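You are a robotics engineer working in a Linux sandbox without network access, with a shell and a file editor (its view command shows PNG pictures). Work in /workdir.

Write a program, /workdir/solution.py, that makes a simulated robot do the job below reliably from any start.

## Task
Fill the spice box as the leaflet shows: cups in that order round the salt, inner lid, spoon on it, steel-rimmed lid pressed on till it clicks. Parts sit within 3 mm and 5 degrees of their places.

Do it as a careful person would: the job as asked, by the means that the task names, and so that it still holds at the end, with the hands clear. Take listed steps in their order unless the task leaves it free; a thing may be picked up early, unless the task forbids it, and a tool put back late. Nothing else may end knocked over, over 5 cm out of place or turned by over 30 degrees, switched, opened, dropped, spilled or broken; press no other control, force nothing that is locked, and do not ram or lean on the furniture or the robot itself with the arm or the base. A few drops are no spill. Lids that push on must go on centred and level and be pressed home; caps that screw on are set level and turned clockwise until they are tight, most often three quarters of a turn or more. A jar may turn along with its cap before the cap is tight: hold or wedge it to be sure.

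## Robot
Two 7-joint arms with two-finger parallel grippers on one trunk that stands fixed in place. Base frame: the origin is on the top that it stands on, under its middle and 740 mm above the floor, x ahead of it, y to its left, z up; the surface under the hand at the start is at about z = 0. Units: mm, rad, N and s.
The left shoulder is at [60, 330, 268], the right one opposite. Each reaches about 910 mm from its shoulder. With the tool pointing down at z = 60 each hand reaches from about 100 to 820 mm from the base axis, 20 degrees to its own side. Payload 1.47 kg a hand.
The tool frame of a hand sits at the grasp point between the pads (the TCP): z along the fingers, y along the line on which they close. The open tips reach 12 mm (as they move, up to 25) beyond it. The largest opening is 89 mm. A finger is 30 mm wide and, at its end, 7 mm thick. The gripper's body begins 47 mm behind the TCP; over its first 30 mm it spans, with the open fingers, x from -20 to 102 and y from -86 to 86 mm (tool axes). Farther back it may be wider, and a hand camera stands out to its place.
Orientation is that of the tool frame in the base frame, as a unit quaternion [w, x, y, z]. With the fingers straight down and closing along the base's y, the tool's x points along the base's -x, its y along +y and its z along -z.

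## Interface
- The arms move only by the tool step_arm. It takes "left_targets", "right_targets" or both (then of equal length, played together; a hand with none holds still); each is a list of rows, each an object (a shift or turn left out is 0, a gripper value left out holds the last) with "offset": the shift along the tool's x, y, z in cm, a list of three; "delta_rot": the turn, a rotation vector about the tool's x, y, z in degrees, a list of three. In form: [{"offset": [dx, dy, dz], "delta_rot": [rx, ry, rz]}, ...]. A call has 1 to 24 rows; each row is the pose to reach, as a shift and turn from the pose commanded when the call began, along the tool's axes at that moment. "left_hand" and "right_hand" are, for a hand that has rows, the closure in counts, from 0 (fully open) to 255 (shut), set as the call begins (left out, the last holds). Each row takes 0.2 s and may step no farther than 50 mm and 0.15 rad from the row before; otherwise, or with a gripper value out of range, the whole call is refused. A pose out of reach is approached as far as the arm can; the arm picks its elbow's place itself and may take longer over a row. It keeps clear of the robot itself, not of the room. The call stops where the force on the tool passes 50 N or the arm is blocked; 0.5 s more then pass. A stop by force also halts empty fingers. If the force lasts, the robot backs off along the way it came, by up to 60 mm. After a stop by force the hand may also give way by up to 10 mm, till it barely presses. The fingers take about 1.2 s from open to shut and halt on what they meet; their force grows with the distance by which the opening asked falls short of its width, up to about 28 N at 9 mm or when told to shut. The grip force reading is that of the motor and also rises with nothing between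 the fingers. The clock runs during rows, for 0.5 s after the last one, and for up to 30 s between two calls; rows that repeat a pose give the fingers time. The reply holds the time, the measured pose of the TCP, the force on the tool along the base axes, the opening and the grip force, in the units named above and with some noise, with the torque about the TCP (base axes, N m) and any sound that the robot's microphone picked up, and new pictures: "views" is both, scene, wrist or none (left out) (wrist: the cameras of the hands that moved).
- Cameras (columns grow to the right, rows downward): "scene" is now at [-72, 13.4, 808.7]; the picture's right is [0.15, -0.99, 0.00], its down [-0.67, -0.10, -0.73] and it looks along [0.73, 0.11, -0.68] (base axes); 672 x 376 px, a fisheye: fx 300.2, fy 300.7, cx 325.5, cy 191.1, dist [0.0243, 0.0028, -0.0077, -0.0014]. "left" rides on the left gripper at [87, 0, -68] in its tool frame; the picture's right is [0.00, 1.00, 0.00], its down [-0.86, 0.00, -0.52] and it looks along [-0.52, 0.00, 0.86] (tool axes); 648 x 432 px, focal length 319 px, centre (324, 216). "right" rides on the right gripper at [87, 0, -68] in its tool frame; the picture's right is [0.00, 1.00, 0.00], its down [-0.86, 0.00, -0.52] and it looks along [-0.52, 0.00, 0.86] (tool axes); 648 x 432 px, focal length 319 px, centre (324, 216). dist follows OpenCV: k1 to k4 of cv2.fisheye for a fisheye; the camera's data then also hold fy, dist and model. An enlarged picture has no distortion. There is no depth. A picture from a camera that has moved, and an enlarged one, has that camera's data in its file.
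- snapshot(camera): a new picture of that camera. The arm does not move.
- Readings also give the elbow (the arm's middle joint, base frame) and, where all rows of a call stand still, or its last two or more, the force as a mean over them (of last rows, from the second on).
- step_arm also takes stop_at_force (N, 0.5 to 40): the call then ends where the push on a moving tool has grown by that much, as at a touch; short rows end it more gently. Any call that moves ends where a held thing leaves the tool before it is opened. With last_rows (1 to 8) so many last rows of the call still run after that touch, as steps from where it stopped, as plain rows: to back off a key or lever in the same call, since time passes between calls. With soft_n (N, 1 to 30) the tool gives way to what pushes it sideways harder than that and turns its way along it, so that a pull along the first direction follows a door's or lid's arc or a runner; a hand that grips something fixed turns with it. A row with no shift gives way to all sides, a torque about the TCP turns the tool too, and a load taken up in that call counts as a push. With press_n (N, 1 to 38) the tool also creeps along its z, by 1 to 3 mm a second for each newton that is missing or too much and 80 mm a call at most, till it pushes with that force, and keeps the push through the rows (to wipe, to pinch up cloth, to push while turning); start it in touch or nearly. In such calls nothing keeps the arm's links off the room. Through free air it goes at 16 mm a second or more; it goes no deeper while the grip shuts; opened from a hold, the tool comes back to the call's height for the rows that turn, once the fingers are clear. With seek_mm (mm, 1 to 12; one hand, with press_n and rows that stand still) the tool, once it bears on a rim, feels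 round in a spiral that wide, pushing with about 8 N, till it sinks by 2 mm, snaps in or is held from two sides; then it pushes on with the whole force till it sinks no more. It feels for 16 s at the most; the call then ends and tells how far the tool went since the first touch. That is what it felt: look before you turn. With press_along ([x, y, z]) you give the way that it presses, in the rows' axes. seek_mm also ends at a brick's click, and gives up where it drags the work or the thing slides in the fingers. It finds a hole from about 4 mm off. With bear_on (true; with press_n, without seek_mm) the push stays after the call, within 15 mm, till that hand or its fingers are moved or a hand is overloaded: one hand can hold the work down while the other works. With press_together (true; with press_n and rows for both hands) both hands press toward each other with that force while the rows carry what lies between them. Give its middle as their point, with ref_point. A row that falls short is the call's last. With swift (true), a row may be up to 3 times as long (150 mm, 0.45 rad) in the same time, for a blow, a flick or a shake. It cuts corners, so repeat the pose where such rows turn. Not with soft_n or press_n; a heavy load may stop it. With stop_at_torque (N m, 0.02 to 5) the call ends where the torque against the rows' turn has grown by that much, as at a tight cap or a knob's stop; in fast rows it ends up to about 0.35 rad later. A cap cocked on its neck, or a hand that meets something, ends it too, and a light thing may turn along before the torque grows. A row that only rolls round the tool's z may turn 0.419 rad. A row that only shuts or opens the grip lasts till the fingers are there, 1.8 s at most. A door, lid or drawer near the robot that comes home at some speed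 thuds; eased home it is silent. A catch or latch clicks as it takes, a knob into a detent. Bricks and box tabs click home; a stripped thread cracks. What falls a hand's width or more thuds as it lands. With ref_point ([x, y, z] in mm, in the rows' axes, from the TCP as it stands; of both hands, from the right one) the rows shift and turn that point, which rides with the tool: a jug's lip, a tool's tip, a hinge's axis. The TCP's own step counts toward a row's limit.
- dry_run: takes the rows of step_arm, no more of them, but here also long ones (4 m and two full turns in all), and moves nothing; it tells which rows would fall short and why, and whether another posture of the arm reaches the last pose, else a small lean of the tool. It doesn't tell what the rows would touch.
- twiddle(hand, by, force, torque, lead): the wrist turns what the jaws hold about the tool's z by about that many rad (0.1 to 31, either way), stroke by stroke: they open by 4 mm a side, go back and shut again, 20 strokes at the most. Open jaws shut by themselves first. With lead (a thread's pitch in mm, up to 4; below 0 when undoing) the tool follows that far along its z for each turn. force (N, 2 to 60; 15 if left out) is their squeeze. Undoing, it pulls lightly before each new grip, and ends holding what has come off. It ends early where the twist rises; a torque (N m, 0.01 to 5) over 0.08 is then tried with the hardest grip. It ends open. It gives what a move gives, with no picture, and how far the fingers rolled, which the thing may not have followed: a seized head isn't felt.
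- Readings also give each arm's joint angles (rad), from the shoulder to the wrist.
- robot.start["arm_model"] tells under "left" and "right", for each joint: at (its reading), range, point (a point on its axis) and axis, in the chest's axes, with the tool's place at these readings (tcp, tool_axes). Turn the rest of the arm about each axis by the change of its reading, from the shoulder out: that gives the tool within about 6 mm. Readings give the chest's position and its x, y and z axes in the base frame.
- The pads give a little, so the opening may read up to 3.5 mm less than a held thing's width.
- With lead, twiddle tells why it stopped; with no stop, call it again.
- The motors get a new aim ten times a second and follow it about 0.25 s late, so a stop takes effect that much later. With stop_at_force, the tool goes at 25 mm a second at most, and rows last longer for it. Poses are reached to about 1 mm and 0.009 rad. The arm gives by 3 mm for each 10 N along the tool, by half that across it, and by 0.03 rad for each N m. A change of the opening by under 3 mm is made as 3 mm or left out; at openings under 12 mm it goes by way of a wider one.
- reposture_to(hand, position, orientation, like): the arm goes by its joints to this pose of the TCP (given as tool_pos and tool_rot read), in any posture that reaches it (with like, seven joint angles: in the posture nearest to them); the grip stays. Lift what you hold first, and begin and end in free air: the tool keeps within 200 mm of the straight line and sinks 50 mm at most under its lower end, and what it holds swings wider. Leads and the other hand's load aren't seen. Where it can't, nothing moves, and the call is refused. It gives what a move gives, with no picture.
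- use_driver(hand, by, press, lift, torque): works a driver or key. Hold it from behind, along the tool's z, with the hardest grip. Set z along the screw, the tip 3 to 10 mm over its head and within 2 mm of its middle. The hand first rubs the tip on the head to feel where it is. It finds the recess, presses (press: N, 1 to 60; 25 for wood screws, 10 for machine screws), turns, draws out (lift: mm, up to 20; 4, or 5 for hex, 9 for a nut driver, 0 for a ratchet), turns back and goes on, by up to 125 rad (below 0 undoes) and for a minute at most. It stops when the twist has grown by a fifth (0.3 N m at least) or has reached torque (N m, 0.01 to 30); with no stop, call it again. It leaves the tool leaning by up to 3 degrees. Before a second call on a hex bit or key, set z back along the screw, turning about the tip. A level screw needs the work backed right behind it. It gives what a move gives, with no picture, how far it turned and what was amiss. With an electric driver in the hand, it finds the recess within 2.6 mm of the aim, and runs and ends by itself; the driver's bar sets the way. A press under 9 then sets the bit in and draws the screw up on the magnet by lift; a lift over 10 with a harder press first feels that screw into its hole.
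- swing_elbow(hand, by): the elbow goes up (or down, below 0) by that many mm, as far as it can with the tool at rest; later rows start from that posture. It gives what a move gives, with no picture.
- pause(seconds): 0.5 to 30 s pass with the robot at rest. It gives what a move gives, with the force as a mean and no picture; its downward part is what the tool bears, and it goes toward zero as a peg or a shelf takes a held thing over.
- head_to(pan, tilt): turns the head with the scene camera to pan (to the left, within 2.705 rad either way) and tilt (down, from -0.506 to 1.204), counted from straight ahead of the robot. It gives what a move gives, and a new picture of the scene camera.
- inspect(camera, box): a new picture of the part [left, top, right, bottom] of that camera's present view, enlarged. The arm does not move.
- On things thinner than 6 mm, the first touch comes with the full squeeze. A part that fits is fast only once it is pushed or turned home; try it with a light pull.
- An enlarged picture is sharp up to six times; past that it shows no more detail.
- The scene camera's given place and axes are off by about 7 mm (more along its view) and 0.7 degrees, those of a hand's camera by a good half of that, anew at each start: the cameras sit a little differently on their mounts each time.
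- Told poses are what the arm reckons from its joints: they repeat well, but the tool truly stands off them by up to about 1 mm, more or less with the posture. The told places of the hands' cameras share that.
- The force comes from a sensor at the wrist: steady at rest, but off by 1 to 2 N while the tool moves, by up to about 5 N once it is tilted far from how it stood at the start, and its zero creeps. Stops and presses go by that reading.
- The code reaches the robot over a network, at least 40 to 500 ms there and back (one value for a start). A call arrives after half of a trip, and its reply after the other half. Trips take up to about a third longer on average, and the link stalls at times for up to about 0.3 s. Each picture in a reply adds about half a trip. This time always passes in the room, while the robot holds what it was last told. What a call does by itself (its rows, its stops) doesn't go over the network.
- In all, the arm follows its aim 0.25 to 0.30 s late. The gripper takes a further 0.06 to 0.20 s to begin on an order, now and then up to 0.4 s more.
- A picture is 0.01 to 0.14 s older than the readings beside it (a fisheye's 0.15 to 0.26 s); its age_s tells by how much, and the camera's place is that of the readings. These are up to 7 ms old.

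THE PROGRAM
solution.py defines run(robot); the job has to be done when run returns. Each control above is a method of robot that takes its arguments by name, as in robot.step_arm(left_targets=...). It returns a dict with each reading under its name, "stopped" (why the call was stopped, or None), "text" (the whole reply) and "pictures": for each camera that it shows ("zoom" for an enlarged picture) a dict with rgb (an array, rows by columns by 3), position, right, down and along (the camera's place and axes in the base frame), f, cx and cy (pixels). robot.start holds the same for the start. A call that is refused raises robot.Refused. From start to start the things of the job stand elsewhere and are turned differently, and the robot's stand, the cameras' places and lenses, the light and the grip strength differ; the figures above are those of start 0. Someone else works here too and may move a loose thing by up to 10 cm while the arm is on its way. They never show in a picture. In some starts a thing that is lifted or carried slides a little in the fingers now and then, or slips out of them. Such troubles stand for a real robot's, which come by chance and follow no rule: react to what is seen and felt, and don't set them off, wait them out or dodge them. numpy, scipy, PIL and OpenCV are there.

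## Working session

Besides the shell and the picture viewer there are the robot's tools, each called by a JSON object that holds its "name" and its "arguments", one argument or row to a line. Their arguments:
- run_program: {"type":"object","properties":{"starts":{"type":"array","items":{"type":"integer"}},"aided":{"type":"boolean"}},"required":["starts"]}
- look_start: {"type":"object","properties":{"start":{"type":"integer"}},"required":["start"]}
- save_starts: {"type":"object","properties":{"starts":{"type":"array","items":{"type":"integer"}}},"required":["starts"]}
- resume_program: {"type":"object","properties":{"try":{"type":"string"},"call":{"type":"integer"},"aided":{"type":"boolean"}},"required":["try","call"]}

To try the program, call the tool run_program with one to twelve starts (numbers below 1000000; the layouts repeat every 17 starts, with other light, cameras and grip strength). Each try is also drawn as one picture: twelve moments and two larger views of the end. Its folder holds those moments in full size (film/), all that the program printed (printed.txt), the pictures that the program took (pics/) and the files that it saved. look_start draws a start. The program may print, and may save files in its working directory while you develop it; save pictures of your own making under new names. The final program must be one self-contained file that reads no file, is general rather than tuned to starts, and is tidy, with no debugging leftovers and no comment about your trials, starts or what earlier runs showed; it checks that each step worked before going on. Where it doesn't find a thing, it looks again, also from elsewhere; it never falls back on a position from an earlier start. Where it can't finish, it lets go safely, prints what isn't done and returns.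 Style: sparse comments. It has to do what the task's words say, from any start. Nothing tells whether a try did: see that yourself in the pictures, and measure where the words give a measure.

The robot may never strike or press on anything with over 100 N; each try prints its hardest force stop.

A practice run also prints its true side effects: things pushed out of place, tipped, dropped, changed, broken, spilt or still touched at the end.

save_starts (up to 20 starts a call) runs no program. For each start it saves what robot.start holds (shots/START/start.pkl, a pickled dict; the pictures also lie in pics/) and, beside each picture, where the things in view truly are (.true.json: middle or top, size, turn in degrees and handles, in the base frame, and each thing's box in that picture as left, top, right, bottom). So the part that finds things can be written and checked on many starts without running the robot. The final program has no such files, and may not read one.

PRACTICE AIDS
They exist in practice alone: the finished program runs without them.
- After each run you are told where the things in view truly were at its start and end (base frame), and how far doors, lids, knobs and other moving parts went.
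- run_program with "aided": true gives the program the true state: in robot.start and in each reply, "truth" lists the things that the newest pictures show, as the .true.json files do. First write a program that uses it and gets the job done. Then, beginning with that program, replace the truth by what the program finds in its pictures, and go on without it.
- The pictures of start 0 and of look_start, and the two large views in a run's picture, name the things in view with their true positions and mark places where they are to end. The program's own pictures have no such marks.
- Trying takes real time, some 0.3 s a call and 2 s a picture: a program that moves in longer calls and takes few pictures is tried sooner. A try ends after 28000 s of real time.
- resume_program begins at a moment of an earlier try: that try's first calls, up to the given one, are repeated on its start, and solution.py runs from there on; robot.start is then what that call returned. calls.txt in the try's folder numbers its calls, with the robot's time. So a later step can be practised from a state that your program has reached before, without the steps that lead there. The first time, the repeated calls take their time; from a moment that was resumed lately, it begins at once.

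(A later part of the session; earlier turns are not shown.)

{"name": "run_program", "arguments": {
  "starts": [183,217,251,211,228,213,203,204,219,220,237,254],
  "aided": true
}}

```text
start 183: the program ran to its end; ended at 343 s after 204 calls; force stops 0; side effects: none; picture: runs/028_start183/film.png
truly, at the start (base frame, mm): round spice box middle [340.0, -50.0, 37.0], turned -90.0 degrees; turmeric cup middle [207.0, -241.0, 29.0], turned -62.0 degrees; mustard seed cup middle [180.0, 20.0, 22.0], turned 163.0 degrees; chilli powder cup middle [171.0, 179.0, 17.0], turned -46.0 degrees; urad dal cup middle [170.0, -329.0, 17.0], turned 114.0 degrees; cumin seed cup middle [500.0, 0.0, 29.0], turned -90.0 degrees; red lentil cup middle [277.0, 181.0, 29.0], turned 145.0 degrees; cardamom cup middle [532.0, -157.0, 29.0], turned 159.0 degrees; coriander seed cup middle [168.0, -118.0, 17.0], turned -171.0 degrees; salt cup middle [221.0, 372.0, 29.0], turned 87.0 degrees; flat inner lid middle [420.0, 195.0, 22.0], turned -90.0 degrees; brass spice spoon middle [308.0, -428.0, 26.0], turned -90.0 degrees; deep window lid middle [495.0, -348.0, 36.0], turned 174.0 degrees; blue work board middle [370.0, -50.0, 10.0], turned -90.0 degrees; spice box leaflet middle [645.0, 150.0, 133.0], turned -90.0 degrees
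truly, at the end (base frame, mm): round spice box middle [340.0, -50.0, 37.0], turned -90.0 degrees; turmeric cup middle [207.0, -241.0, 29.0], turned -62.0 degrees; mustard seed cup middle [180.0, 20.0, 22.0], turned 163.0 degrees; chilli powder cup middle [171.0, 179.0, 17.0], turned -46.0 degrees; urad dal cup middle [170.0, -329.0, 17.0], turned 114.0 degrees; cumin seed cup middle [500.0, 0.0, 29.0], turned -90.0 degrees; red lentil cup middle [277.0, 181.0, 29.0], turned 145.0 degrees; cardamom cup middle [532.0, -157.0, 29.0], turned 159.0 degrees; coriander seed cup middle [168.0, -118.0, 17.0], turned -171.0 degrees; salt cup middle [221.0, 372.0, 29.0], turned 87.0 degrees; flat inner lid middle [420.0, 195.0, 22.0], turned -90.0 degrees; brass spice spoon middle [308.0, -428.0, 26.0], turned -90.0 degrees; deep window lid middle [495.0, -348.0, 36.0], turned 174.0 degrees; blue work board middle [370.0, -50.0, 10.0], turned -90.0 degrees

start 217: the program ran to its end; ended at 505 s after 323 calls; force stops 0; side effects: none; picture: runs/028_start217/film.png
truly, at the start (base frame, mm): round spice box middle [340.0, -50.0, 37.0], turned -90.0 degrees; turmeric cup middle [207.0, -241.0, 29.0], turned -62.0 degrees; mustard seed cup middle [180.0, 20.0, 22.0], turned 163.0 degrees; chilli powder cup middle [171.0, 179.0, 17.0], turned -46.0 degrees; urad dal cup middle [170.0, -329.0, 17.0], turned 114.0 degrees; cumin seed cup middle [500.0, 0.0, 29.0], turned -90.0 degrees; red lentil cup middle [277.0, 181.0, 29.0], turned 145.0 degrees; cardamom cup middle [532.0, -157.0, 29.0], turned 159.0 degrees; coriander seed cup middle [168.0, -118.0, 17.0], turned -171.0 degrees; salt cup middle [221.0, 372.0, 29.0], turned 87.0 degrees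; flat inner lid middle [420.0, 195.0, 22.0], turned -90.0 degrees; brass spice spoon middle [308.0, -428.0, 26.0], turned -90.0 degrees; deep window lid middle [495.0, -348.0, 36.0], turned 174.0 degrees; blue work board middle [370.0, -50.0, 10.0], turned -90.0 degrees; spice box leaflet middle [645.0, 150.0, 133.0], turned -90.0 degrees
truly, at the end (base frame, mm): round spice box middle [340.0, -50.0, 37.0], turned -90.0 degrees; turmeric cup middle [408.0, -50.0, 33.0], turned 34.0 degrees; mustard seed cup middle [388.0, -2.0, 33.0], turned 59.0 degrees; chilli powder cup middle [340.0, 17.0, 33.0], turned 89.0 degrees; urad dal cup middle [293.0, -3.0, 33.0], turned -92.0 degrees; cumin seed cup middle [272.0, -49.0, 33.0], turned -71.0 degrees; red lentil cup middle [292.0, -98.0, 33.0], turned 155.0 degrees; cardamom cup middle [341.0, -117.0, 33.0], turned 172.0 degrees; coriander seed cup middle [388.0, -97.0, 33.0], turned 162.0 degrees; salt cup middle [340.0, -51.0, 33.0], turned -32.0 degrees; flat inner lid middle [420.0, 195.0, 22.0], turned -90.0 degrees; brass spice spoon middle [308.0, -428.0, 26.0], turned -90.0 degrees; deep window lid middle [495.0, -348.0, 36.0], turned 174.0 degrees

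start 251: the program ran to its end; ended at 580 s after 350 calls; force stops 0; side effects: none; picture: runs/028_start251/film.png
truly, at the start (base frame, mm): round spice box middle [340.0, -50.0, 37.0], turned -90.0 degrees; turmeric cup middle [207.0, -241.0, 29.0], turned -62.0 degrees; mustard seed cup middle [180.0, 20.0, 22.0], turned 163.0 degrees; chilli powder cup middle [171.0, 179.0, 17.0], turned -46.0 degrees; urad dal cup middle [170.0, -329.0, 17.0], turned 114.0 degrees; cumin seed cup middle [500.0, 0.0, 29.0], turned -90.0 degrees; red lentil cup middle [277.0, 181.0, 29.0], turned 145.0 degrees; cardamom cup middle [532.0, -157.0, 29.0], turned 159.0 degrees; coriander seed cup middle [168.0, -118.0, 17.0], turned -171.0 degrees; salt cup middle [221.0, 372.0, 29.0], turned 87.0 degrees; flat inner lid middle [420.0, 195.0, 22.0], turned -90.0 degrees; brass spice spoon middle [308.0, -428.0, 26.0], turned -90.0 degrees; deep window lid middle [495.0, -348.0, 36.0], turned 174.0 degrees; spice box leaflet middle [645.0, 150.0, 133.0], turned -90.0 degrees; blue work board middle [370.0, -50.0, 10.0], turned -90.0 degrees
truly, at the end (base frame, mm): round spice box middle [340.0, -50.0, 37.0], turned -90.0 degrees; turmeric cup middle [407.0, -50.0, 33.0], turned -90.0 degrees; mustard seed cup middle [387.0, -2.0, 33.0], turned 155.0 degrees; chilli powder cup middle [341.0, 17.0, 33.0], turned 89.0 degrees; urad dal cup middle [293.0, -2.0, 33.0], turned -155.0 degrees; cumin seed cup middle [274.0, -49.0, 33.0], turned -72.0 degrees; red lentil cup middle [294.0, -97.0, 33.0], turned 156.0 degrees; cardamom cup middle [340.0, -116.0, 33.0], turned 172.0 degrees; coriander seed cup middle [388.0, -97.0, 33.0], turned -144.0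 degrees; salt cup middle [341.0, -49.0, 33.0], turned 12.0 degrees; flat inner lid middle [340.0, -51.0, 60.0], turned -130.0 degrees; brass spice spoon middle [290.0, -48.0, 59.0], turned -90.0 degrees; deep window lid middle [340.0, -50.0, 76.0], turned -136.0 degrees

start 211: the program ran to its end; ended at 819 s after 435 calls; force stops 0; side effects: none; picture: runs/028_start211/film.png
truly, at the start (base frame, mm): round spice box middle [340.0, -150.0, 37.0], turned -90.0 degrees; mustard seed cup middle [151.0, 74.0, 17.0], turned -5.0 degrees; chilli powder cup middle [204.0, 167.0, 29.0], turned -158.0 degrees; urad dal cup middle [250.0, -420.0, 29.0], turned 67.0 degrees; cumin seed cup middle [500.0, -100.0, 29.0], turned -90.0 degrees; red lentil cup middle [180.0, -71.0, 22.0], turned 100.0 degrees; cardamom cup middle [461.0, -313.0, 29.0], turned 102.0 degrees; coriander seed cup middle [245.0, -343.0, 29.0], turned 170.0 degrees; salt cup middle [259.0, 266.0, 29.0], turned 145.0 degrees; flat inner lid middle [420.0, 95.0, 22.0], turned -90.0 degrees; brass spice spoon middle [308.0, -528.0, 26.0], turned -90.0 degrees; deep window lid middle [446.0, -494.0, 36.0], turned -1.0 degrees; spice box leaflet middle [645.0, 50.0, 133.0], turned -90.0 degrees; blue work board middle [370.0, -150.0, 10.0], turned -90.0 degrees
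truly, at the end (base frame, mm): round spice box middle [340.0, -150.0, 37.0], turned -90.0 degrees; turmeric cup middle [408.0, -150.0, 33.0], turned 177.0 degrees; mustard seed cup middle [388.0, -102.0, 33.0], turned -51.0 degrees; chilli powder cup middle [340.0, -83.0, 33.0], turned -132.0 degrees; urad dal cup middle [293.0, -102.0, 33.0], turned -118.0 degrees; cumin seed cup middle [273.0, -149.0, 33.0], turned -121.0 degrees; red lentil cup middle [292.0, -196.0, 33.0], turned -22.0 degrees; cardamom cup middle [340.0, -216.0, 33.0], turned 120.0 degrees; coriander seed cup middle [387.0, -198.0, 33.0], turned 135.0 degrees; salt cup middle [341.0, -151.0, 33.0], turned 100.0 degrees; flat inner lid middle [339.0, -150.0, 60.0], turned -119.0 degrees; brass spice spoon middle [291.0, -149.0, 59.0], turned -90.0 degrees; deep window lid middle [340.0, -150.0, 76.0], turned 49.0 degrees

start 228: the program ran to its end; ended at 486 s after 369 calls; force stops 0; side effects: none; picture: runs/028_start228/film.png
truly, at the start (base frame, mm): round spice box middle [340.0, -150.0, 37.0], turned -90.0 degrees; mustard seed cup middle [151.0, 74.0, 17.0], turned -5.0 degrees; chilli powder cup middle [204.0, 167.0, 29.0], turned -158.0 degrees; urad dal cup middle [250.0, -420.0, 29.0], turned 67.0 degrees; cumin seed cup middle [500.0, -100.0, 29.0], turned -90.0 degrees; red lentil cup middle [180.0, -71.0, 22.0], turned 100.0 degrees; cardamom cup middle [461.0, -313.0, 29.0], turned 102.0 degrees; coriander seed cup middle [245.0, -343.0, 29.0], turned 170.0 degrees; salt cup middle [259.0, 266.0, 29.0], turned 145.0 degrees; flat inner lid middle [420.0, 95.0, 22.0], turned -90.0 degrees; brass spice spoon middle [308.0, -528.0, 26.0],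 turned -90.0 degrees; deep window lid middle [446.0, -494.0, 36.0], turned -1.0 degrees; spice box leaflet middle [645.0, 50.0, 133.0], turned -90.0 degrees; blue work board middle [370.0, -150.0, 10.0], turned -90.0 degrees
truly, at the end (base frame, mm): round spice box middle [340.0, -150.0, 37.0], turned -90.0 degrees; turmeric cup middle [407.0, -150.0, 33.0], turned 179.0 degrees; mustard seed cup middle [387.0, -103.0, 33.0], turned -56.0 degrees; chilli powder cup middle [341.0, -83.0, 33.0], turned -161.0 degrees; urad dal cup middle [293.0, -103.0, 33.0], turned -114.0 degrees; cumin seed cup middle [273.0, -151.0, 33.0], turned -118.0 degrees; red lentil cup middle [292.0, -198.0, 33.0], turned -31.0 degrees; cardamom cup middle [339.0, -217.0, 33.0], turned 120.0 degrees; coriander seed cup middle [387.0, -197.0, 33.0], turned 136.0 degrees; salt cup middle [340.0, -150.0, 33.0], turned 100.0 degrees; flat inner lid middle [341.0, -150.0, 60.0], turned -120.0 degrees; brass spice spoon middle [289.0, -150.0, 59.0], turned -89.0 degrees; deep window lid middle [340.0, -150.0, 76.0], turned 49.0 degrees

start 213: the program ran to its end; ended at 495 s after 353 calls; force stops 0; side effects: none; picture: runs/028_start213/film.png
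truly, at the start (base frame, mm): round spice box middle [340.0, 150.0, 37.0], turned -90.0 degrees; turmeric cup middle [176.0, 195.0, 17.0], turned 102.0 degrees; chilli powder cup middle [258.0, 318.0, 29.0], turned 115.0 degrees; urad dal cup middle [210.0, -206.0, 29.0], turned -68.0 degrees; cumin seed cup middle [494.0, 218.0, 29.0], turned -54.0 degrees; red lentil cup middle [169.0, 67.0, 17.0], turned 21.0 degrees; cardamom cup middle [505.0, 47.0, 29.0], turned -106.0 degrees; coriander seed cup middle [148.0, -86.0, 17.0], turned -131.0 degrees; flat inner lid middle [417.0, 426.0, 22.0], turned -2.0 degrees; brass spice spoon middle [308.0, -228.0, 26.0], turned -90.0 degrees; deep window lid middle [500.0, -152.0, 36.0], turned 86.0 degrees; blue work board middle [370.0, 150.0, 10.0], turned -90.0 degrees; spice box leaflet middle [648.0, 354.0, 133.0], turned -90.0 degrees
truly, at the end (base frame, mm): round spice box middle [340.0, 150.0, 37.0], turned -90.0 degrees; turmeric cup middle [407.0, 149.0, 33.0], turned 132.0 degrees; mustard seed cup middle [388.0, 197.0, 33.0], turned 8.0 degrees; chilli powder cup middle [340.0, 217.0, 33.0], turned 68.0 degrees; urad dal cup middle [293.0, 198.0, 33.0], turned 22.0 degrees; cumin seed cup middle [273.0, 151.0, 33.0], turned -83.0 degrees; red lentil cup middle [293.0, 102.0, 33.0], turned 39.0 degrees; cardamom cup middle [340.0, 83.0, 33.0], turned -126.0 degrees; coriander seed cup middle [388.0, 103.0, 33.0], turned -80.0 degrees; salt cup middle [340.0, 150.0, 33.0], turned 84.0 degrees; flat inner lid middle [340.0, 151.0, 60.0], turned -41.0 degrees; brass spice spoon middle [289.0, 151.0, 59.0], turned -91.0 degrees; deep window lid middle [340.0, 150.0, 76.0], turned 126.0 degrees

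start 203: the program ran to its end; ended at 859 s after 481 calls; force stops 0; side effects: none; picture: runs/028_start203/film.png
truly, at the start (base frame, mm): round spice box middle [340.0, -50.0, 37.0], turned -90.0 degrees; turmeric cup middle [247.0, -411.0, 29.0], turned -100.0 degrees; mustard seed cup middle [162.0, 376.0, 20.0], turned 80.0 degrees; chilli powder cup middle [166.0, -205.0, 17.0], turned 21.0 degrees; urad dal cup middle [223.0, -518.0, 20.0], turned 174.0 degrees; cumin seed cup middle [500.0, 0.0, 29.0], turned -90.0 degrees; red lentil cup middle [299.0, 398.0, 22.0], turned -15.0 degrees; cardamom cup middle [509.0, -134.0, 29.0], turned 93.0 degrees; coriander seed cup middle [213.0, -301.0, 29.0], turned 64.0 degrees; salt cup middle [165.0, 207.0, 17.0], turned -169.0 degrees; flat inner lid middle [420.0, 195.0, 22.0], turned -90.0 degrees; brass spice spoon middle [308.0, -428.0, 26.0], turned -90.0 degrees; deep window lid middle [482.0, -354.0, 36.0], turned 127.0 degrees; spice box leaflet middle [645.0, 150.0, 133.0], turned -90.0 degrees; blue work board middle [370.0, -50.0, 10.0], turned -90.0 degrees
truly, at the end (base frame, mm): round spice box middle [340.0, -50.0, 37.0], turned -90.0 degrees; turmeric cup middle [408.0, -49.0, 33.0], turned -73.0 degrees; mustard seed cup middle [387.0, -1.0, 33.0], turned 168.0 degrees; chilli powder cup middle [339.0, 18.0, 33.0], turned -56.0 degrees; urad dal cup middle [293.0, -2.0, 33.0], turned 165.0 degrees; cumin seed cup middle [273.0, -49.0, 33.0], turned -118.0 degrees; red lentil cup middle [292.0, -97.0, 33.0], turned -134.0 degrees; cardamom cup middle [340.0, -116.0, 33.0], turned 108.0 degrees; coriander seed cup middle [388.0, -98.0, 33.0], turned 0.0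 degrees; salt cup middle [341.0, -50.0, 33.0], turned -179.0 degrees; flat inner lid middle [340.0, -49.0, 60.0], turned -131.0 degrees; brass spice spoon middle [289.0, -49.0, 59.0], turned -89.0 degrees; deep window lid middle [340.0, -50.0, 76.0], turned 177.0 degrees

start 204: the program ran to its end; ended at 601 s after 369 calls; force stops 0; side effects: none; picture: runs/028_start204/film.png
truly, at the start (base frame, mm): round spice box middle [340.0, -50.0, 37.0], turned -90.0 degrees; turmeric cup middle [215.0, -207.0, 29.0], turned 28.0 degrees; mustard seed cup middle [156.0, -17.0, 17.0], turned -114.0 degrees; chilli powder cup middle [184.0, 297.0, 23.0], turned -128.0 degrees; urad dal cup middle [179.0, -331.0, 17.0], turned 117.0 degrees; cumin seed cup middle [500.0, 0.0, 29.0], turned -90.0 degrees; red lentil cup middle [237.0, 146.0, 29.0], turned 2.0 degrees; cardamom cup middle [495.0, -65.0, 29.0], turned -103.0 degrees; coriander seed cup middle [286.0, -295.0, 29.0], turned 171.0 degrees; salt cup middle [301.0, 358.0, 29.0], turned 158.0 degrees; flat inner lid middle [420.0, 195.0, 22.0], turned -90.0 degrees; brass spice spoon middle [308.0, -428.0, 26.0], turned -90.0 degrees; deep window lid middle [485.0, -332.0, 36.0], turned 22.0 degrees; blue work board middle [370.0, -50.0, 10.0], turned -90.0 degrees; spice box leaflet middle [646.0, 161.0, 133.0], turned -90.0 degrees
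truly, at the end (base frame, mm): round spice box middle [340.0, -50.0, 37.0], turned -90.0 degrees; turmeric cup middle [408.0, -49.0, 33.0], turned -1.0 degrees; mustard seed cup middle [388.0, -2.0, 33.0], turned -141.0 degrees; chilli powder cup middle [341.0, 17.0, 33.0], turned -74.0 degrees; urad dal cup middle [292.0, -2.0, 33.0], turned -91.0 degrees; cumin seed cup middle [273.0, -50.0, 33.0], turned -73.0 degrees; red lentil cup middle [293.0, -97.0, 33.0], turned -15.0 degrees; cardamom cup middle [340.0, -116.0, 33.0], turned -149.0 degrees; coriander seed cup middle [388.0, -97.0, 33.0], turned -154.0 degrees; salt cup middle [339.0, -50.0, 33.0], turned 83.0 degrees; flat inner lid middle [341.0, -50.0, 60.0], turned -130.0 degrees; brass spice spoon middle [291.0, -50.0, 59.0], turned -90.0 degrees; deep window lid middle [340.0, -50.0, 76.0], turned 62.0 degrees

start 219: the program ran to its end; ended at 541 s after 363 calls; force stops 0; side effects: none; picture: runs/028_start219/film.png
truly, at the start (base frame, mm): round spice box middle [340.0, 50.0, 37.0], turned -90.0 degrees; turmeric cup middle [173.0, -248.0, 17.0], turned 176.0 degrees; mustard seed cup middle [156.0, 248.0, 17.0], turned -20.0 degrees; chilli powder cup middle [181.0, 3.0, 17.0], turned 169.0 degrees; urad dal cup middle [147.0, -81.0, 17.0], turned -93.0 degrees; cumin seed cup middle [494.0, 132.0, 29.0], turned 119.0 degrees; red lentil cup middle [147.0, 106.0, 17.0], turned -18.0 degrees; cardamom cup middle [560.0, -38.0, 22.0], turned 94.0 degrees; coriander seed cup middle [186.0, -361.0, 23.0], turned -78.0 degrees; salt cup middle [316.0, 450.0, 29.0], turned -69.0 degrees; flat inner lid middle [420.0, 295.0, 22.0], turned -90.0 degrees; brass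 spice spoon middle [308.0, -328.0, 26.0], turned -90.0 degrees; deep window lid middle [506.0, -223.0, 36.0], turned 52.0 degrees; blue work board middle [370.0, 50.0, 10.0], turned -90.0 degrees; spice box leaflet middle [647.0, 248.0, 133.0], turned -89.0 degrees
truly, at the end (base frame, mm): round spice box middle [340.0, 50.0, 37.0], turned -90.0 degrees; turmeric cup middle [407.0, 51.0, 33.0], turned -152.0 degrees; mustard seed cup middle [387.0, 98.0, 33.0], turned 25.0 degrees; chilli powder cup middle [339.0, 117.0, 33.0], turned -148.0 degrees; urad dal cup middle [293.0, 98.0, 33.0], turned -64.0 degrees; cumin seed cup middle [274.0, 50.0, 33.0], turned 88.0 degrees; red lentil cup middle [293.0, 2.0, 33.0], turned 6.0 degrees; cardamom cup middle [340.0, -17.0, 33.0], turned 62.0 degrees; coriander seed cup middle [387.0, 2.0, 33.0], turned -45.0 degrees; salt cup middle [340.0, 49.0, 33.0], turned -143.0 degrees; flat inner lid middle [420.0, 295.0, 22.0], turned -90.0 degrees; brass spice spoon middle [308.0, -328.0, 26.0], turned -90.0 degrees; deep window lid middle [506.0, -223.0, 36.0], turned 52.0 degrees

start 220: the program ran to its end; ended at 725 s after 408 calls; force stops 0; side effects: none; picture: runs/028_start220/film.png
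truly, at the start (base frame, mm): round spice box middle [340.0, -50.0, 37.0], turned -90.0 degrees; turmeric cup middle [247.0, -411.0, 29.0], turned -100.0 degrees; mustard seed cup middle [162.0, 376.0, 20.0], turned 80.0 degrees; chilli powder cup middle [166.0, -205.0, 17.0], turned 21.0 degrees; urad dal cup middle [223.0, -518.0, 20.0], turned 174.0 degrees; cumin seed cup middle [500.0, 0.0, 29.0], turned -90.0 degrees; red lentil cup middle [299.0, 398.0, 22.0], turned -15.0 degrees; cardamom cup middle [509.0, -134.0, 29.0], turned 93.0 degrees; coriander seed cup middle [213.0, -301.0, 29.0], turned 64.0 degrees; salt cup middle [165.0, 207.0, 17.0], turned -169.0 degrees; flat inner lid middle [420.0, 195.0, 22.0], turned -90.0 degrees; brass spice spoon middle [308.0, -428.0, 26.0], turned -90.0 degrees; deep window lid middle [482.0, -354.0, 36.0], turned 127.0 degrees; blue work board middle [370.0, -50.0, 10.0], turned -90.0 degrees; spice box leaflet middle [645.0, 150.0, 133.0], turned -90.0 degrees
truly, at the end (base frame, mm): round spice box middle [340.0, -50.0, 37.0], turned -90.0 degrees; turmeric cup middle [408.0, -50.0, 33.0], turned -75.0 degrees; mustard seed cup middle [388.0, -3.0, 33.0], turned 176.0 degrees; chilli powder cup middle [340.0, 18.0, 33.0], turned -53.0 degrees; urad dal cup middle [293.0, -2.0, 33.0], turned -81.0 degrees; cumin seed cup middle [273.0, -49.0, 33.0], turned -119.0 degrees; red lentil cup middle [293.0, -97.0, 33.0], turned -133.0 degrees; cardamom cup middle [340.0, -118.0, 33.0], turned 116.0 degrees; coriander seed cup middle [387.0, -97.0, 33.0], turned 132.0 degrees; salt cup middle [340.0, -50.0, 33.0], turned -168.0 degrees; flat inner lid middle [339.0, -51.0, 60.0], turned -130.0 degrees; brass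 spice spoon middle [290.0, -49.0, 59.0], turned -90.0 degrees; deep window lid middle [340.0, -50.0, 76.0], turned -179.0 degrees

start 237: the program ran to its end; ended at 599 s after 412 calls; force stops 0; side effects: none; picture: runs/028_start237/film.png
truly, at the start (base frame, mm): round spice box middle [340.0, -50.0, 37.0], turned -90.0 degrees; turmeric cup middle [247.0, -411.0, 29.0], turned -100.0 degrees; mustard seed cup middle [162.0, 376.0, 20.0], turned 80.0 degrees; chilli powder cup middle [166.0, -205.0, 17.0], turned 21.0 degrees; urad dal cup middle [223.0, -518.0, 20.0], turned 174.0 degrees; cumin seed cup middle [500.0, 0.0, 29.0], turned -90.0 degrees; red lentil cup middle [299.0, 398.0, 22.0], turned -15.0 degrees; cardamom cup middle [509.0, -134.0, 29.0], turned 93.0 degrees; coriander seed cup middle [213.0, -301.0, 29.0], turned 64.0 degrees; salt cup middle [165.0, 207.0, 17.0], turned -169.0 degrees; flat inner lid middle [420.0, 195.0, 22.0], turned -90.0 degrees; brass spice spoon middle [308.0, -428.0, 26.0], turned -90.0 degrees; deep window lid middle [482.0, -354.0, 36.0], turned 127.0 degrees; spice box leaflet middle [645.0, 150.0, 133.0], turned -90.0 degrees; blue work board middle [370.0, -50.0, 10.0], turned -90.0 degrees
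truly, at the end (base frame, mm): round spice box middle [340.0, -50.0, 37.0], turned -90.0 degrees; turmeric cup middle [408.0, -50.0, 33.0], turned -71.0 degrees; mustard seed cup middle [388.0, -2.0, 33.0], turned 142.0 degrees; chilli powder cup middle [340.0, 16.0, 33.0], turned -50.0 degrees; urad dal cup middle [294.0, -3.0, 33.0], turned 80.0 degrees; cumin seed cup middle [274.0, -50.0, 33.0], turned -72.0 degrees; red lentil cup middle [292.0, -97.0, 33.0], turned -135.0 degrees; cardamom cup middle [340.0, -118.0, 33.0], turned 108.0 degrees; coriander seed cup middle [387.0, -97.0, 33.0], turned 134.0 degrees; salt cup middle [340.0, -49.0, 33.0], turned -169.0 degrees; flat inner lid middle [340.0, -49.0, 60.0], turned -130.0 degrees; brass spice spoon middle [289.0, -49.0, 59.0], turned -91.0 degrees; deep window lid middle [340.0, -50.0, 76.0], turned 177.0 degrees

start 254: the program ran to its end; ended at 784 s after 481 calls; force stops 0; side effects: none; picture: runs/028_start254/film.png
truly, at the start (base frame, mm): round spice box middle [340.0, -50.0, 37.0], turned -90.0 degrees; turmeric cup middle [247.0, -411.0, 29.0], turned -100.0 degrees; mustard seed cup middle [162.0, 376.0, 20.0], turned 80.0 degrees; chilli powder cup middle [166.0, -205.0, 17.0], turned 21.0 degrees; urad dal cup middle [223.0, -518.0, 20.0], turned 174.0 degrees; cumin seed cup middle [500.0, 0.0, 29.0], turned -90.0 degrees; red lentil cup middle [299.0, 398.0, 22.0], turned -15.0 degrees; cardamom cup middle [509.0, -134.0, 29.0], turned 93.0 degrees; coriander seed cup middle [213.0, -301.0, 29.0], turned 64.0 degrees; salt cup middle [165.0, 207.0, 17.0], turned -169.0 degrees; flat inner lid middle [420.0, 195.0, 22.0], turned -90.0 degrees;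 brass spice spoon middle [308.0, -428.0, 26.0], turned -90.0 degrees; deep window lid middle [482.0, -354.0, 36.0], turned 127.0 degrees; blue work board middle [370.0, -50.0, 10.0], turned -90.0 degrees; spice box leaflet middle [645.0, 150.0, 133.0], turned -90.0 degrees
truly, at the end (base frame, mm): round spice box middle [340.0, -50.0, 37.0], turned -90.0 degrees; turmeric cup middle [407.0, -51.0, 33.0], turned -82.0 degrees; mustard seed cup middle [387.0, -2.0, 33.0], turned 104.0 degrees; chilli powder cup middle [339.0, 17.0, 33.0], turned -58.0 degrees; urad dal cup middle [293.0, -2.0, 33.0], turned 83.0 degrees; cumin seed cup middle [272.0, -50.0, 33.0], turned -15.0 degrees; red lentil cup middle [293.0, -97.0, 33.0], turned -135.0 degrees; cardamom cup middle [340.0, -117.0, 33.0], turned 109.0 degrees; coriander seed cup middle [387.0, -97.0, 33.0], turned 136.0 degrees; salt cup middle [341.0, -49.0, 33.0], turned -168.0 degrees; flat inner lid middle [342.0, -49.0, 60.0], turned -128.0 degrees; brass spice spoon middle [291.0, -50.0, 59.0], turned -89.0 degrees; deep window lid middle [340.0, -50.0, 76.0], turned 177.0 degrees
```

```bash
cd /workdir; grep -v "^   spot" runs/028_start183/printed.txt | cut -c1-220 | head -70; echo ======; grep -v "^   spot" runs/028_start217/printed.txt | cut -c1-220 | head -24;  tail -n 12 runs/028_start217/printed.txt | cut -c1-200; echo ======;  grep -v "^   spot" runs/028_start219/printed.txt | cut -c1-220 | head -24; tail -n 12 runs/028_start219/printed.txt | cut -c1-200
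```

```text
   swing not clear [ 51.  26.   2. -18. -35. -48. -57. -65. -69. -69. -66. -60. -52. -42. -30. -17.  -5.   0.   6.  13.  20.  27.  35.  43.  51.]
   swing not clear [51. 36. 23. 13.  5. -1. -5. -7. -7. -5. -1.  4. 11. 18. 25. 30. 33. 35. 38. 41. 43. 46. 48. 50. 51.]
   swing not clear [51. 38. 26. 16.  8.  2. -2. -5. -6. -5. -3.  1.  6. 12. 18. 25. 27. 30. 33. 36. 40. 43. 46. 49. 51.]
   swing not clear [51. 38. 26. 16.  8.  2. -2. -5. -6. -5. -3.  1.  6. 12. 18. 25. 27. 30. 33. 36. 40. 43. 46. 49. 51.]
   swing not clear [51. 39. 28. 19. 11.  6.  2.  0. -0.  1.  3.  6. 10. 15. 21. 28. 34. 42. 49. 56. 64. 70. 77. 84. 92.]
   swing not clear [51. 39. 28. 19. 11.  6.  2. -0. -1.  0.  2.  6. 10. 15. 21. 27. 34. 41. 49. 56. 63. 70. 77. 84. 92.]
   swing not clear [51. 38. 25. 15.  8.  2. -3. -5. -6. -5. -3.  1.  6. 11. 18. 24. 27. 30. 33. 36. 40. 43. 46. 49. 51.]
   swing not clear [51. 38. 25. 15.  8.  2. -3. -5. -6. -5. -3.  1.  6. 11. 18. 24. 27. 30. 33. 36. 40. 43. 46. 49. 51.]
   swing not clear [51. 38. 27. 19. 12.  7.  6.  7. 11. 17. 23. 23. 23. 25. 29. 34. 40. 46. 51. 57. 64. 72. 79. 86. 92.]
   swing not clear [51. 38. 27. 19. 12.  7.  6.  7. 11. 17. 23. 23. 23. 25. 29. 34. 40. 46. 51. 57. 64. 72. 79. 86. 92.]
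   swing not clear [51. 38. 25. 15.  8.  2. -3. -5. -6. -5. -3.  1.  6. 11. 18. 24. 27. 30. 33. 36. 40. 43. 46. 49. 51.]
   swing not clear [51. 38. 25. 15.  8.  2. -3. -5. -6. -5. -3.  1.  6. 11. 18. 24. 27. 30. 33. 36. 40. 43. 46. 49. 51.]
leaflet 0.47 [574. 140.   5.] 0
   swing not clear [51. 36. 23. 13.  5. -1. -5. -7. -7. -5. -1.  4. 10. 17. 25. 30. 33. 35. 38. 41. 43. 46. 48. 50. 51.]
   swing not clear [51. 36. 23. 13.  5. -1. -5. -7. -7. -5. -1.  4. 10. 17. 25. 30. 33. 35. 38. 41. 43. 46. 48. 50. 51.]
   swing not clear [51. 38. 25. 15.  8.  2. -3. -5. -6. -5. -3.  1.  6. 11. 18. 24. 27. 30. 33. 36. 40. 43. 46. 49. 51.]
   swing not clear [51. 38. 25. 15.  8.  2. -3. -5. -6. -5. -3.  1.  6. 11. 18. 24. 27. 30. 33. 36. 40. 43. 46. 49. 51.]
   swing not clear [51. 36. 23. 13.  5. -0. -2. -1.  3. 10. 19. 22. 25. 29. 34. 39. 46. 53. 59. 64. 69. 75. 81. 86. 92.]
   swing not clear [51. 36. 23. 13.  5. -0. -2. -1.  3. 10. 19. 22. 25. 29. 34. 39. 46. 53. 59. 64. 69. 75. 81. 86. 92.]
   swing not clear [51. 38. 25. 15.  8.  2. -3. -5. -6. -5. -3.  1.  6. 11. 18. 24. 27. 30. 33. 36. 40. 43. 46. 49. 51.]
   swing not clear [51. 38. 25. 15.  8.  2. -3. -5. -6. -5. -3.  1.  6. 11. 18. 24. 27. 30. 33. 36. 40. 43. 46. 49. 51.]
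   swing not clear [51. 35. 22. 11.  4. -0. -2. -2.  1.  6. 13. 21. 30. 40. 49. 54. 58. 63. 68. 71. 74. 77. 81. 86. 92.]
   swing not clear [51. 35. 22. 11.  4. -0. -2. -2.  1.  6. 13. 21. 30. 40. 49. 54. 58. 63. 68. 71. 74. 77. 81. 86. 92.]
   swing not clear [51. 38. 25. 15.  8.  2. -3. -5. -6. -5. -3.  1.  6. 11. 18. 24. 27. 30. 33. 36. 40. 43. 46. 49. 51.]
   swing not clear [51. 38. 25. 15.  8.  2. -3. -5. -6. -5. -3.  1.  6. 11. 18. 24. 27. 30. 33. 36. 40. 43. 46. 49. 51.]
   swing not clear [51. 40. 31. 23. 16. 12. 10. 10. 13. 18. 22. 21. 21. 23. 25. 30. 35. 41. 46. 52. 59. 67. 75. 84. 92.]
   swing not clear [51. 40. 31. 23. 16. 12. 10. 10. 13. 18. 22. 21. 21. 23. 25. 30. 35. 41. 46. 52. 59. 67. 75. 84. 92.]
   swing not clear [51. 38. 25. 15.  8.  2. -3. -5. -6. -5. -3.  1.  6. 11. 18. 24. 27. 30. 33. 36. 40. 43. 46. 49. 51.]
   swing not clear [51. 38. 25. 15.  8.  2. -3. -5. -6. -5. -3.  1.  6. 11. 18. 24. 27. 30. 33. 36. 40. 43. 46. 49. 51.]
leaflet 0.48 [266.  96.   5.] -24
   swing not clear [51. 36. 23. 13.  5. -1. -5. -7. -7. -5. -1.  4. 10. 17. 25. 30. 33. 35. 38. 41. 43. 46. 48. 50. 51.]
   swing not clear [51. 36. 23. 13.  5. -1. -5. -7. -7. -5. -1.  4. 10. 17. 25. 30. 33. 35. 38. 41. 43. 46. 48. 50. 51.]
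   swing not clear [51. 38. 25. 15.  8.  2. -3. -5. -6. -5. -3.  1.  6. 11. 18. 24. 27. 30. 33. 36. 40. 43. 46. 49. 51.]
   swing not clear [51. 38. 25. 15.  8.  2. -3. -5. -6. -5. -3.  1.  6. 11. 18. 24. 27. 30. 33. 36. 40. 43. 46. 49. 51.]
   swing not clear [51. 40. 30. 21. 15. 10.  6.  4.  3.  4.  6.  8. 12. 16. 21. 27. 33. 40. 47. 54. 61. 69. 77. 84. 92.]
   swing not clear [51. 40. 30. 21. 15. 10.  6.  4.  3.  4.  6.  8. 12. 16. 21. 27. 33. 40. 47. 54. 61. 69. 77. 84. 92.]
   swing not clear [51. 38. 25. 15.  8.  2. -3. -5. -6. -5. -3.  1.  6. 11. 18. 24. 27. 30. 33. 36. 40. 43. 46. 49. 51.]
   swing not clear [51. 38. 25. 15.  8.  2. -3. -5. -6. -5. -3.  1.  6. 11. 18. 24. 27. 30. 33. 36. 40. 43. 46. 49. 51.]
   swing not clear [51. 41. 32. 24. 18. 13. 10.  8.  7.  7.  8. 10. 14. 18. 23. 28. 34. 41. 48. 54. 61. 68. 75. 83. 92.]
   swing not clear [51. 41. 32. 24. 18. 13. 10.  8.  7.  7.  8. 10. 14. 18. 23. 28. 34. 41. 48. 54. 61. 68. 75. 83. 92.]
   swing not clear [51. 38. 25. 15.  8.  2. -3. -5. -6. -5. -3.  1.  6. 11. 18. 24. 27. 30. 33. 36. 40. 43. 46. 49. 51.]
   swing not clear [51. 38. 25. 15.  8.  2. -3. -5. -6. -5. -3.  1.  6. 11. 18. 24. 27. 30. 33. 36. 40. 43. 46. 49. 51.]
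   swing not clear [51. 39. 28. 19. 13.  8.  6.  7. 11. 17. 24. 23. 24. 25. 29. 33. 40. 45. 50. 57. 63. 71. 78. 85. 92.]
   swing not clear [51. 39. 28. 19. 13.  8.  6.  7. 11. 17. 24. 23. 24. 25. 29. 33. 40. 45. 50. 57. 63. 71. 78. 85. 92.]
   swing not clear [51. 38. 25. 15.  8.  2. -3. -5. -6. -5. -3.  1.  6. 11. 18. 24. 27. 30. 33. 36. 40. 43. 46. 49. 51.]
   swing not clear [51. 38. 25. 15.  8.  2. -3. -5. -6. -5. -3.  1.  6. 11. 18. 24. 27. 30. 33. 36. 40. 43. 46. 49. 51.]
leaflet 0.47 [270. 100.   5.] -24
calibrate right 0.8 [339.31 -50.89  12.     0.13] [-0.88 -2.53  5.46  0.04 -0.66 -0.17]
   swing not clear [ -23.  -35.  -48.  -63.  -77.  -91. -104. -115. -124. -131. -137. -140. -151. -160. -168. -173. -175. -175. -173. -169. -162. -155. -147. -138. -126.]
   swing not clear [ -15.  -33.  -49.  -64.  -77.  -91. -103. -113. -121. -128. -132. -137. -148. -156. -163. -167. -170. -170. -167. -163. -157. -151. -145. -136. -126.]
   swing not clear [  25.   10.   -4.  -17.  -29.  -47.  -63.  -78.  -92. -104. -115. -125. -132. -139. -144. -147. -149. -149. -148. -147. -146. -143. -138. -133. -126.]
   swing not clear [  25.    9.   -6.  -21.  -34.  -52.  -70.  -87. -103. -117. -130. -142. -152. -161. -169. -174. -179. -181. -182. -182. -183. -182. -179. -175. -170.]
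   swing not clear [162. 172. 179. 186. 192. 173. 149. 128. 107.  86.  68.  54.  43.  37.  24.   7.  -5. -13. -22. -30. -36. -38. -38. -34. -28.]
   swing not clear [162. 172. 179. 186. 192. 173. 149. 128. 107.  86.  68.  54.  43.  37.  24.   7.  -5. -13. -22. -30. -36. -38. -38. -34. -28.]
   swing not clear [162. 170. 176. 181. 188. 179. 156. 136. 116.  96.  78.  64.  54.  47.  35.  18.   5.  -3. -11. -16. -16. -12.  -4.   9.  26.]
   swing not clear [200. 202. 211. 203. 174. 147. 124. 104.  82.  62.  45.  33.  24.  19.   5.  -9. -19. -25. -34. -40. -44. -44. -42. -36. -28.]
   swing not clear [200. 202. 209. 206. 178. 152. 130. 110.  89.  70.  53.  41.  32.  27.  14.  -0. -11. -17. -23. -26. -24. -18.  -7.   7.  26.]
   refused left [330. -52. 190.] [ 0.9  0.1 -0.   2.1  0.1  1.1 -2.2] it found no way there; nothing moved
   refused left [330. -52. 330.] [ 0.9 -0.  -0.   1.7  0.1  1.4 -2.1] it found no way there; nothing moved
   refused left [ 377. -102.  147.] [ 0.9  0.3  0.   1.9  0.   0.9 -0. ] it found no way there; nothing moved
   refused left [ 377. -102.  147.] [ 0.9  0.3  0.   1.9  0.   0.9 -0. ] it found no way there; nothing moved
   refused left [ 377. -102.  330.] [ 0.9  0.2  0.   1.5  0.   1.4 -0. ] it found no way there; nothing moved
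   refused left [ 377. -102.  147.] [ 0.9  0.3  0.   1.9  0.   0.9 -0. ] it found no way there; nothing moved
   refused left [ 377. -102.  330.] [ 0.9  0.2  0.   1.5  0.   1.4 -0. ] it found no way there; nothing moved
   refused left [ 377. -102.  147.] [ 0.9  0.3  0.   1.9  0.   0.9 -0. ] it found no way there; nothing moved
   refused left [ 377. -102.  330.] [ 0.9  0.2  0.   1.5  0.   1.4 -0. ] it found no way there; nothing moved
   refused left [343. -42. 190.] [ 0.9  0.1  0.   2.1 -0.1  1.1  2.2] it found no way there; nothing moved
   refused left [343. -42. 190.] [ 0.9  0.1  0.   2.1 -0.1  1.1  2.2] it found no way there; nothing moved
   refused left [343. -42. 330.] [ 0.9 -0.   0.   1.7 -0.1  1.4  2.1] it found no way there; nothing moved
   refused left [343. -42. 190.] [ 0.9  0.1  0.   2.1 -0.1  1.1  2.2] it found no way there; nothing moved
======
leaflet 0.81 [546. 156.   5.] -3
calibrate right 0.77 [339.58 -49.93  12.     0.09] [ 3.1  -1.56 -1.8  -0.02  0.25  0.13]
calibrate left 0.83 [339.87 -51.4   12.    -0.34] [-3.32  1.95  4.47 -0.36 -0.06  0.31]
inner lid 0.9128709291752769 [421. 194.  16.]
spoon 1.0 [ 307. -429.   20.]
steel-rimmed lid 1.0 [ 497. -348.    9.]
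   mustard seed [178.  13.  26.] 22 [ 1. 46.] 1.0
   chilli powder [168. 173.  19.] 0 [  0. 126.] 0.0
   red lentil [274. 175.  31.] 0 [ 1. 71.] 1.0
   cardamom [ 526. -158.   27.] 0 [ 0. 69.] 0.0
   turmeric [ 200. -243.   25.] 0 [  0. 219.] 0.0
   coriander seed [ 161. -120.   16.] 0 [ 0. 10.] 0.0
   salt [224. 376.  30.] 0 [ 0. 79.] 0.0
   urad dal [ 175. -328.   16.] 0 [ 2. 15.] 2.0
   cumin seed [497.  -4.  39.] 0 [ 1. 16.] 1.0
   mustard seed [178.  13.  26.] 22 [ 1. 46.] 1.0
   chilli powder [168. 173.  19.] 0 [  0. 126.] 0.0
   red lentil [274. 175.  31.] 0 [ 1. 71.] 1.0
   cardamom [ 526. -158.   27.] 0 [ 0. 69.] 0.0
   turmeric [ 200. -243.   25.] 0 [  0. 219.] 0.0
   coriander seed [ 161. -120.   16.] 0 [ 0. 10.] 0.0
   salt [224. 376.  30.] 0 [ 0. 79.] 0.0
   urad dal [ 175. -328.   16.] 0 [ 2. 15.] 2.0
   cumin seed [497.  -4.  39.] 0 [ 1. 16.] 1.0
Trying again: there was no way to take the urad dal
   see urad dal [293.5  -3.7  40.8] 0.0 0.77
      colour [ 0.07  0.17  4.83 -3.  ] 1 [ 1. 19.]
Trying again: there was no way to take the urad dal
   see urad dal [293.6  -3.7  40.9] 0.0 0.78
      colour [ 0.07  0.17  4.81 -3.01] 1 [ 1. 19.]
Trying again: there was no way to take the urad dal
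   see urad dal [293.6  -3.7  40.9] 0.0 0.76
      colour [ 0.07  0.17  4.68 -2.99] 2 [ 2. 17.]
Trying again: there was no way to take the urad dal
Stopped, because the urad dal could not be placed. Not done: urad dal, inner lid, spoon, steel-rimmed lid
                                                                                                                                                                                                        
======
leaflet 0.81 [550. 248.   5.] 0
calibrate right 0.83 [339.35  49.22  12.    -0.18] [  0.64   1.5  -13.07  -0.01   0.24  -0.  ]
calibrate left 0.84 [340.15  49.78  12.    -0.34] [-0.88 -2.06 -0.17 -0.25 -0.12 -0.06]
inner lid 0.896807429658939 [420. 293.   9.]
spoon 1.0 [ 308. -328.   21.]
steel-rimmed lid 0.9769838046238813 [ 508. -224.    7.]
   red lentil [144. 107.  18.] 0 [ 1. 93.] 1.0
   mustard seed [154. 249.  16.] 0 [ 0. 38.] 0.0
   turmeric [ 169. -247.    4.] 0 [  1. 199.] 1.0
   coriander seed [ 189. -363.   13.] 31 [3. 8.] 3.0
   chilli powder [179.   5.  20.] 0 [  2. 130.] 2.0
   salt [316. 450.  30.] 1 [ 1. 72.] 1.0
   cumin seed [491. 131.  32.] 0 [ 1. 12.] 1.0
   urad dal [144. -79.  20.] 1 [11. 24.] 11.0
 plan None False left 2.6 side 208 lean 13 [ 0.6  1.2  0.   0.4  0.   1.8 -2. ]
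   see None [559.  -38.4  23. ] 21.9 0.96
   near [558.9 -38.5  23.5] 22.1 0.96
   grip 42.8 [ 0.2  0.  -0.6]
   aside [-0.  -0.   1.4]
   see None [ 331.1 -140.8   29.1] 1.2 0.96
   cardamom [ 331. -141.   29.] 1 [ 1. 69.] 1.0
   red lentil [144. 107.  18.] 0 [ 1. 93.] 1.0
   mustard seed [154. 249.  16.] 0 [ 0. 38.] 0.0
   turmeric [ 169. -247.    4.] 0 [  1. 199.] 1.0
Trying again: there was no way to take the urad dal
   see urad dal [293.9  96.1  40.5] 0.0 0.8
      colour [ 0.09  0.18  4.89 -3.05] 1 [ 1. 16.]
Trying again: there was no way to take the urad dal
   see urad dal [294.2  95.6  40.9] 0.0 0.75
      colour [ 0.09  0.18  4.81 -3.05] 1 [ 1. 15.]
Trying again: there was no way to take the urad dal
   see urad dal [294.   95.9  40.7] 0.0 0.79
      colour [ 0.09  0.18  4.87 -3.04] 1 [ 1. 16.]
Trying again: there was no way to take the urad dal
Stopped, because the urad dal could not be placed. Not done: urad dal, inner lid, spoon, steel-rimmed lid
                                                                                                                                                                                                        
```

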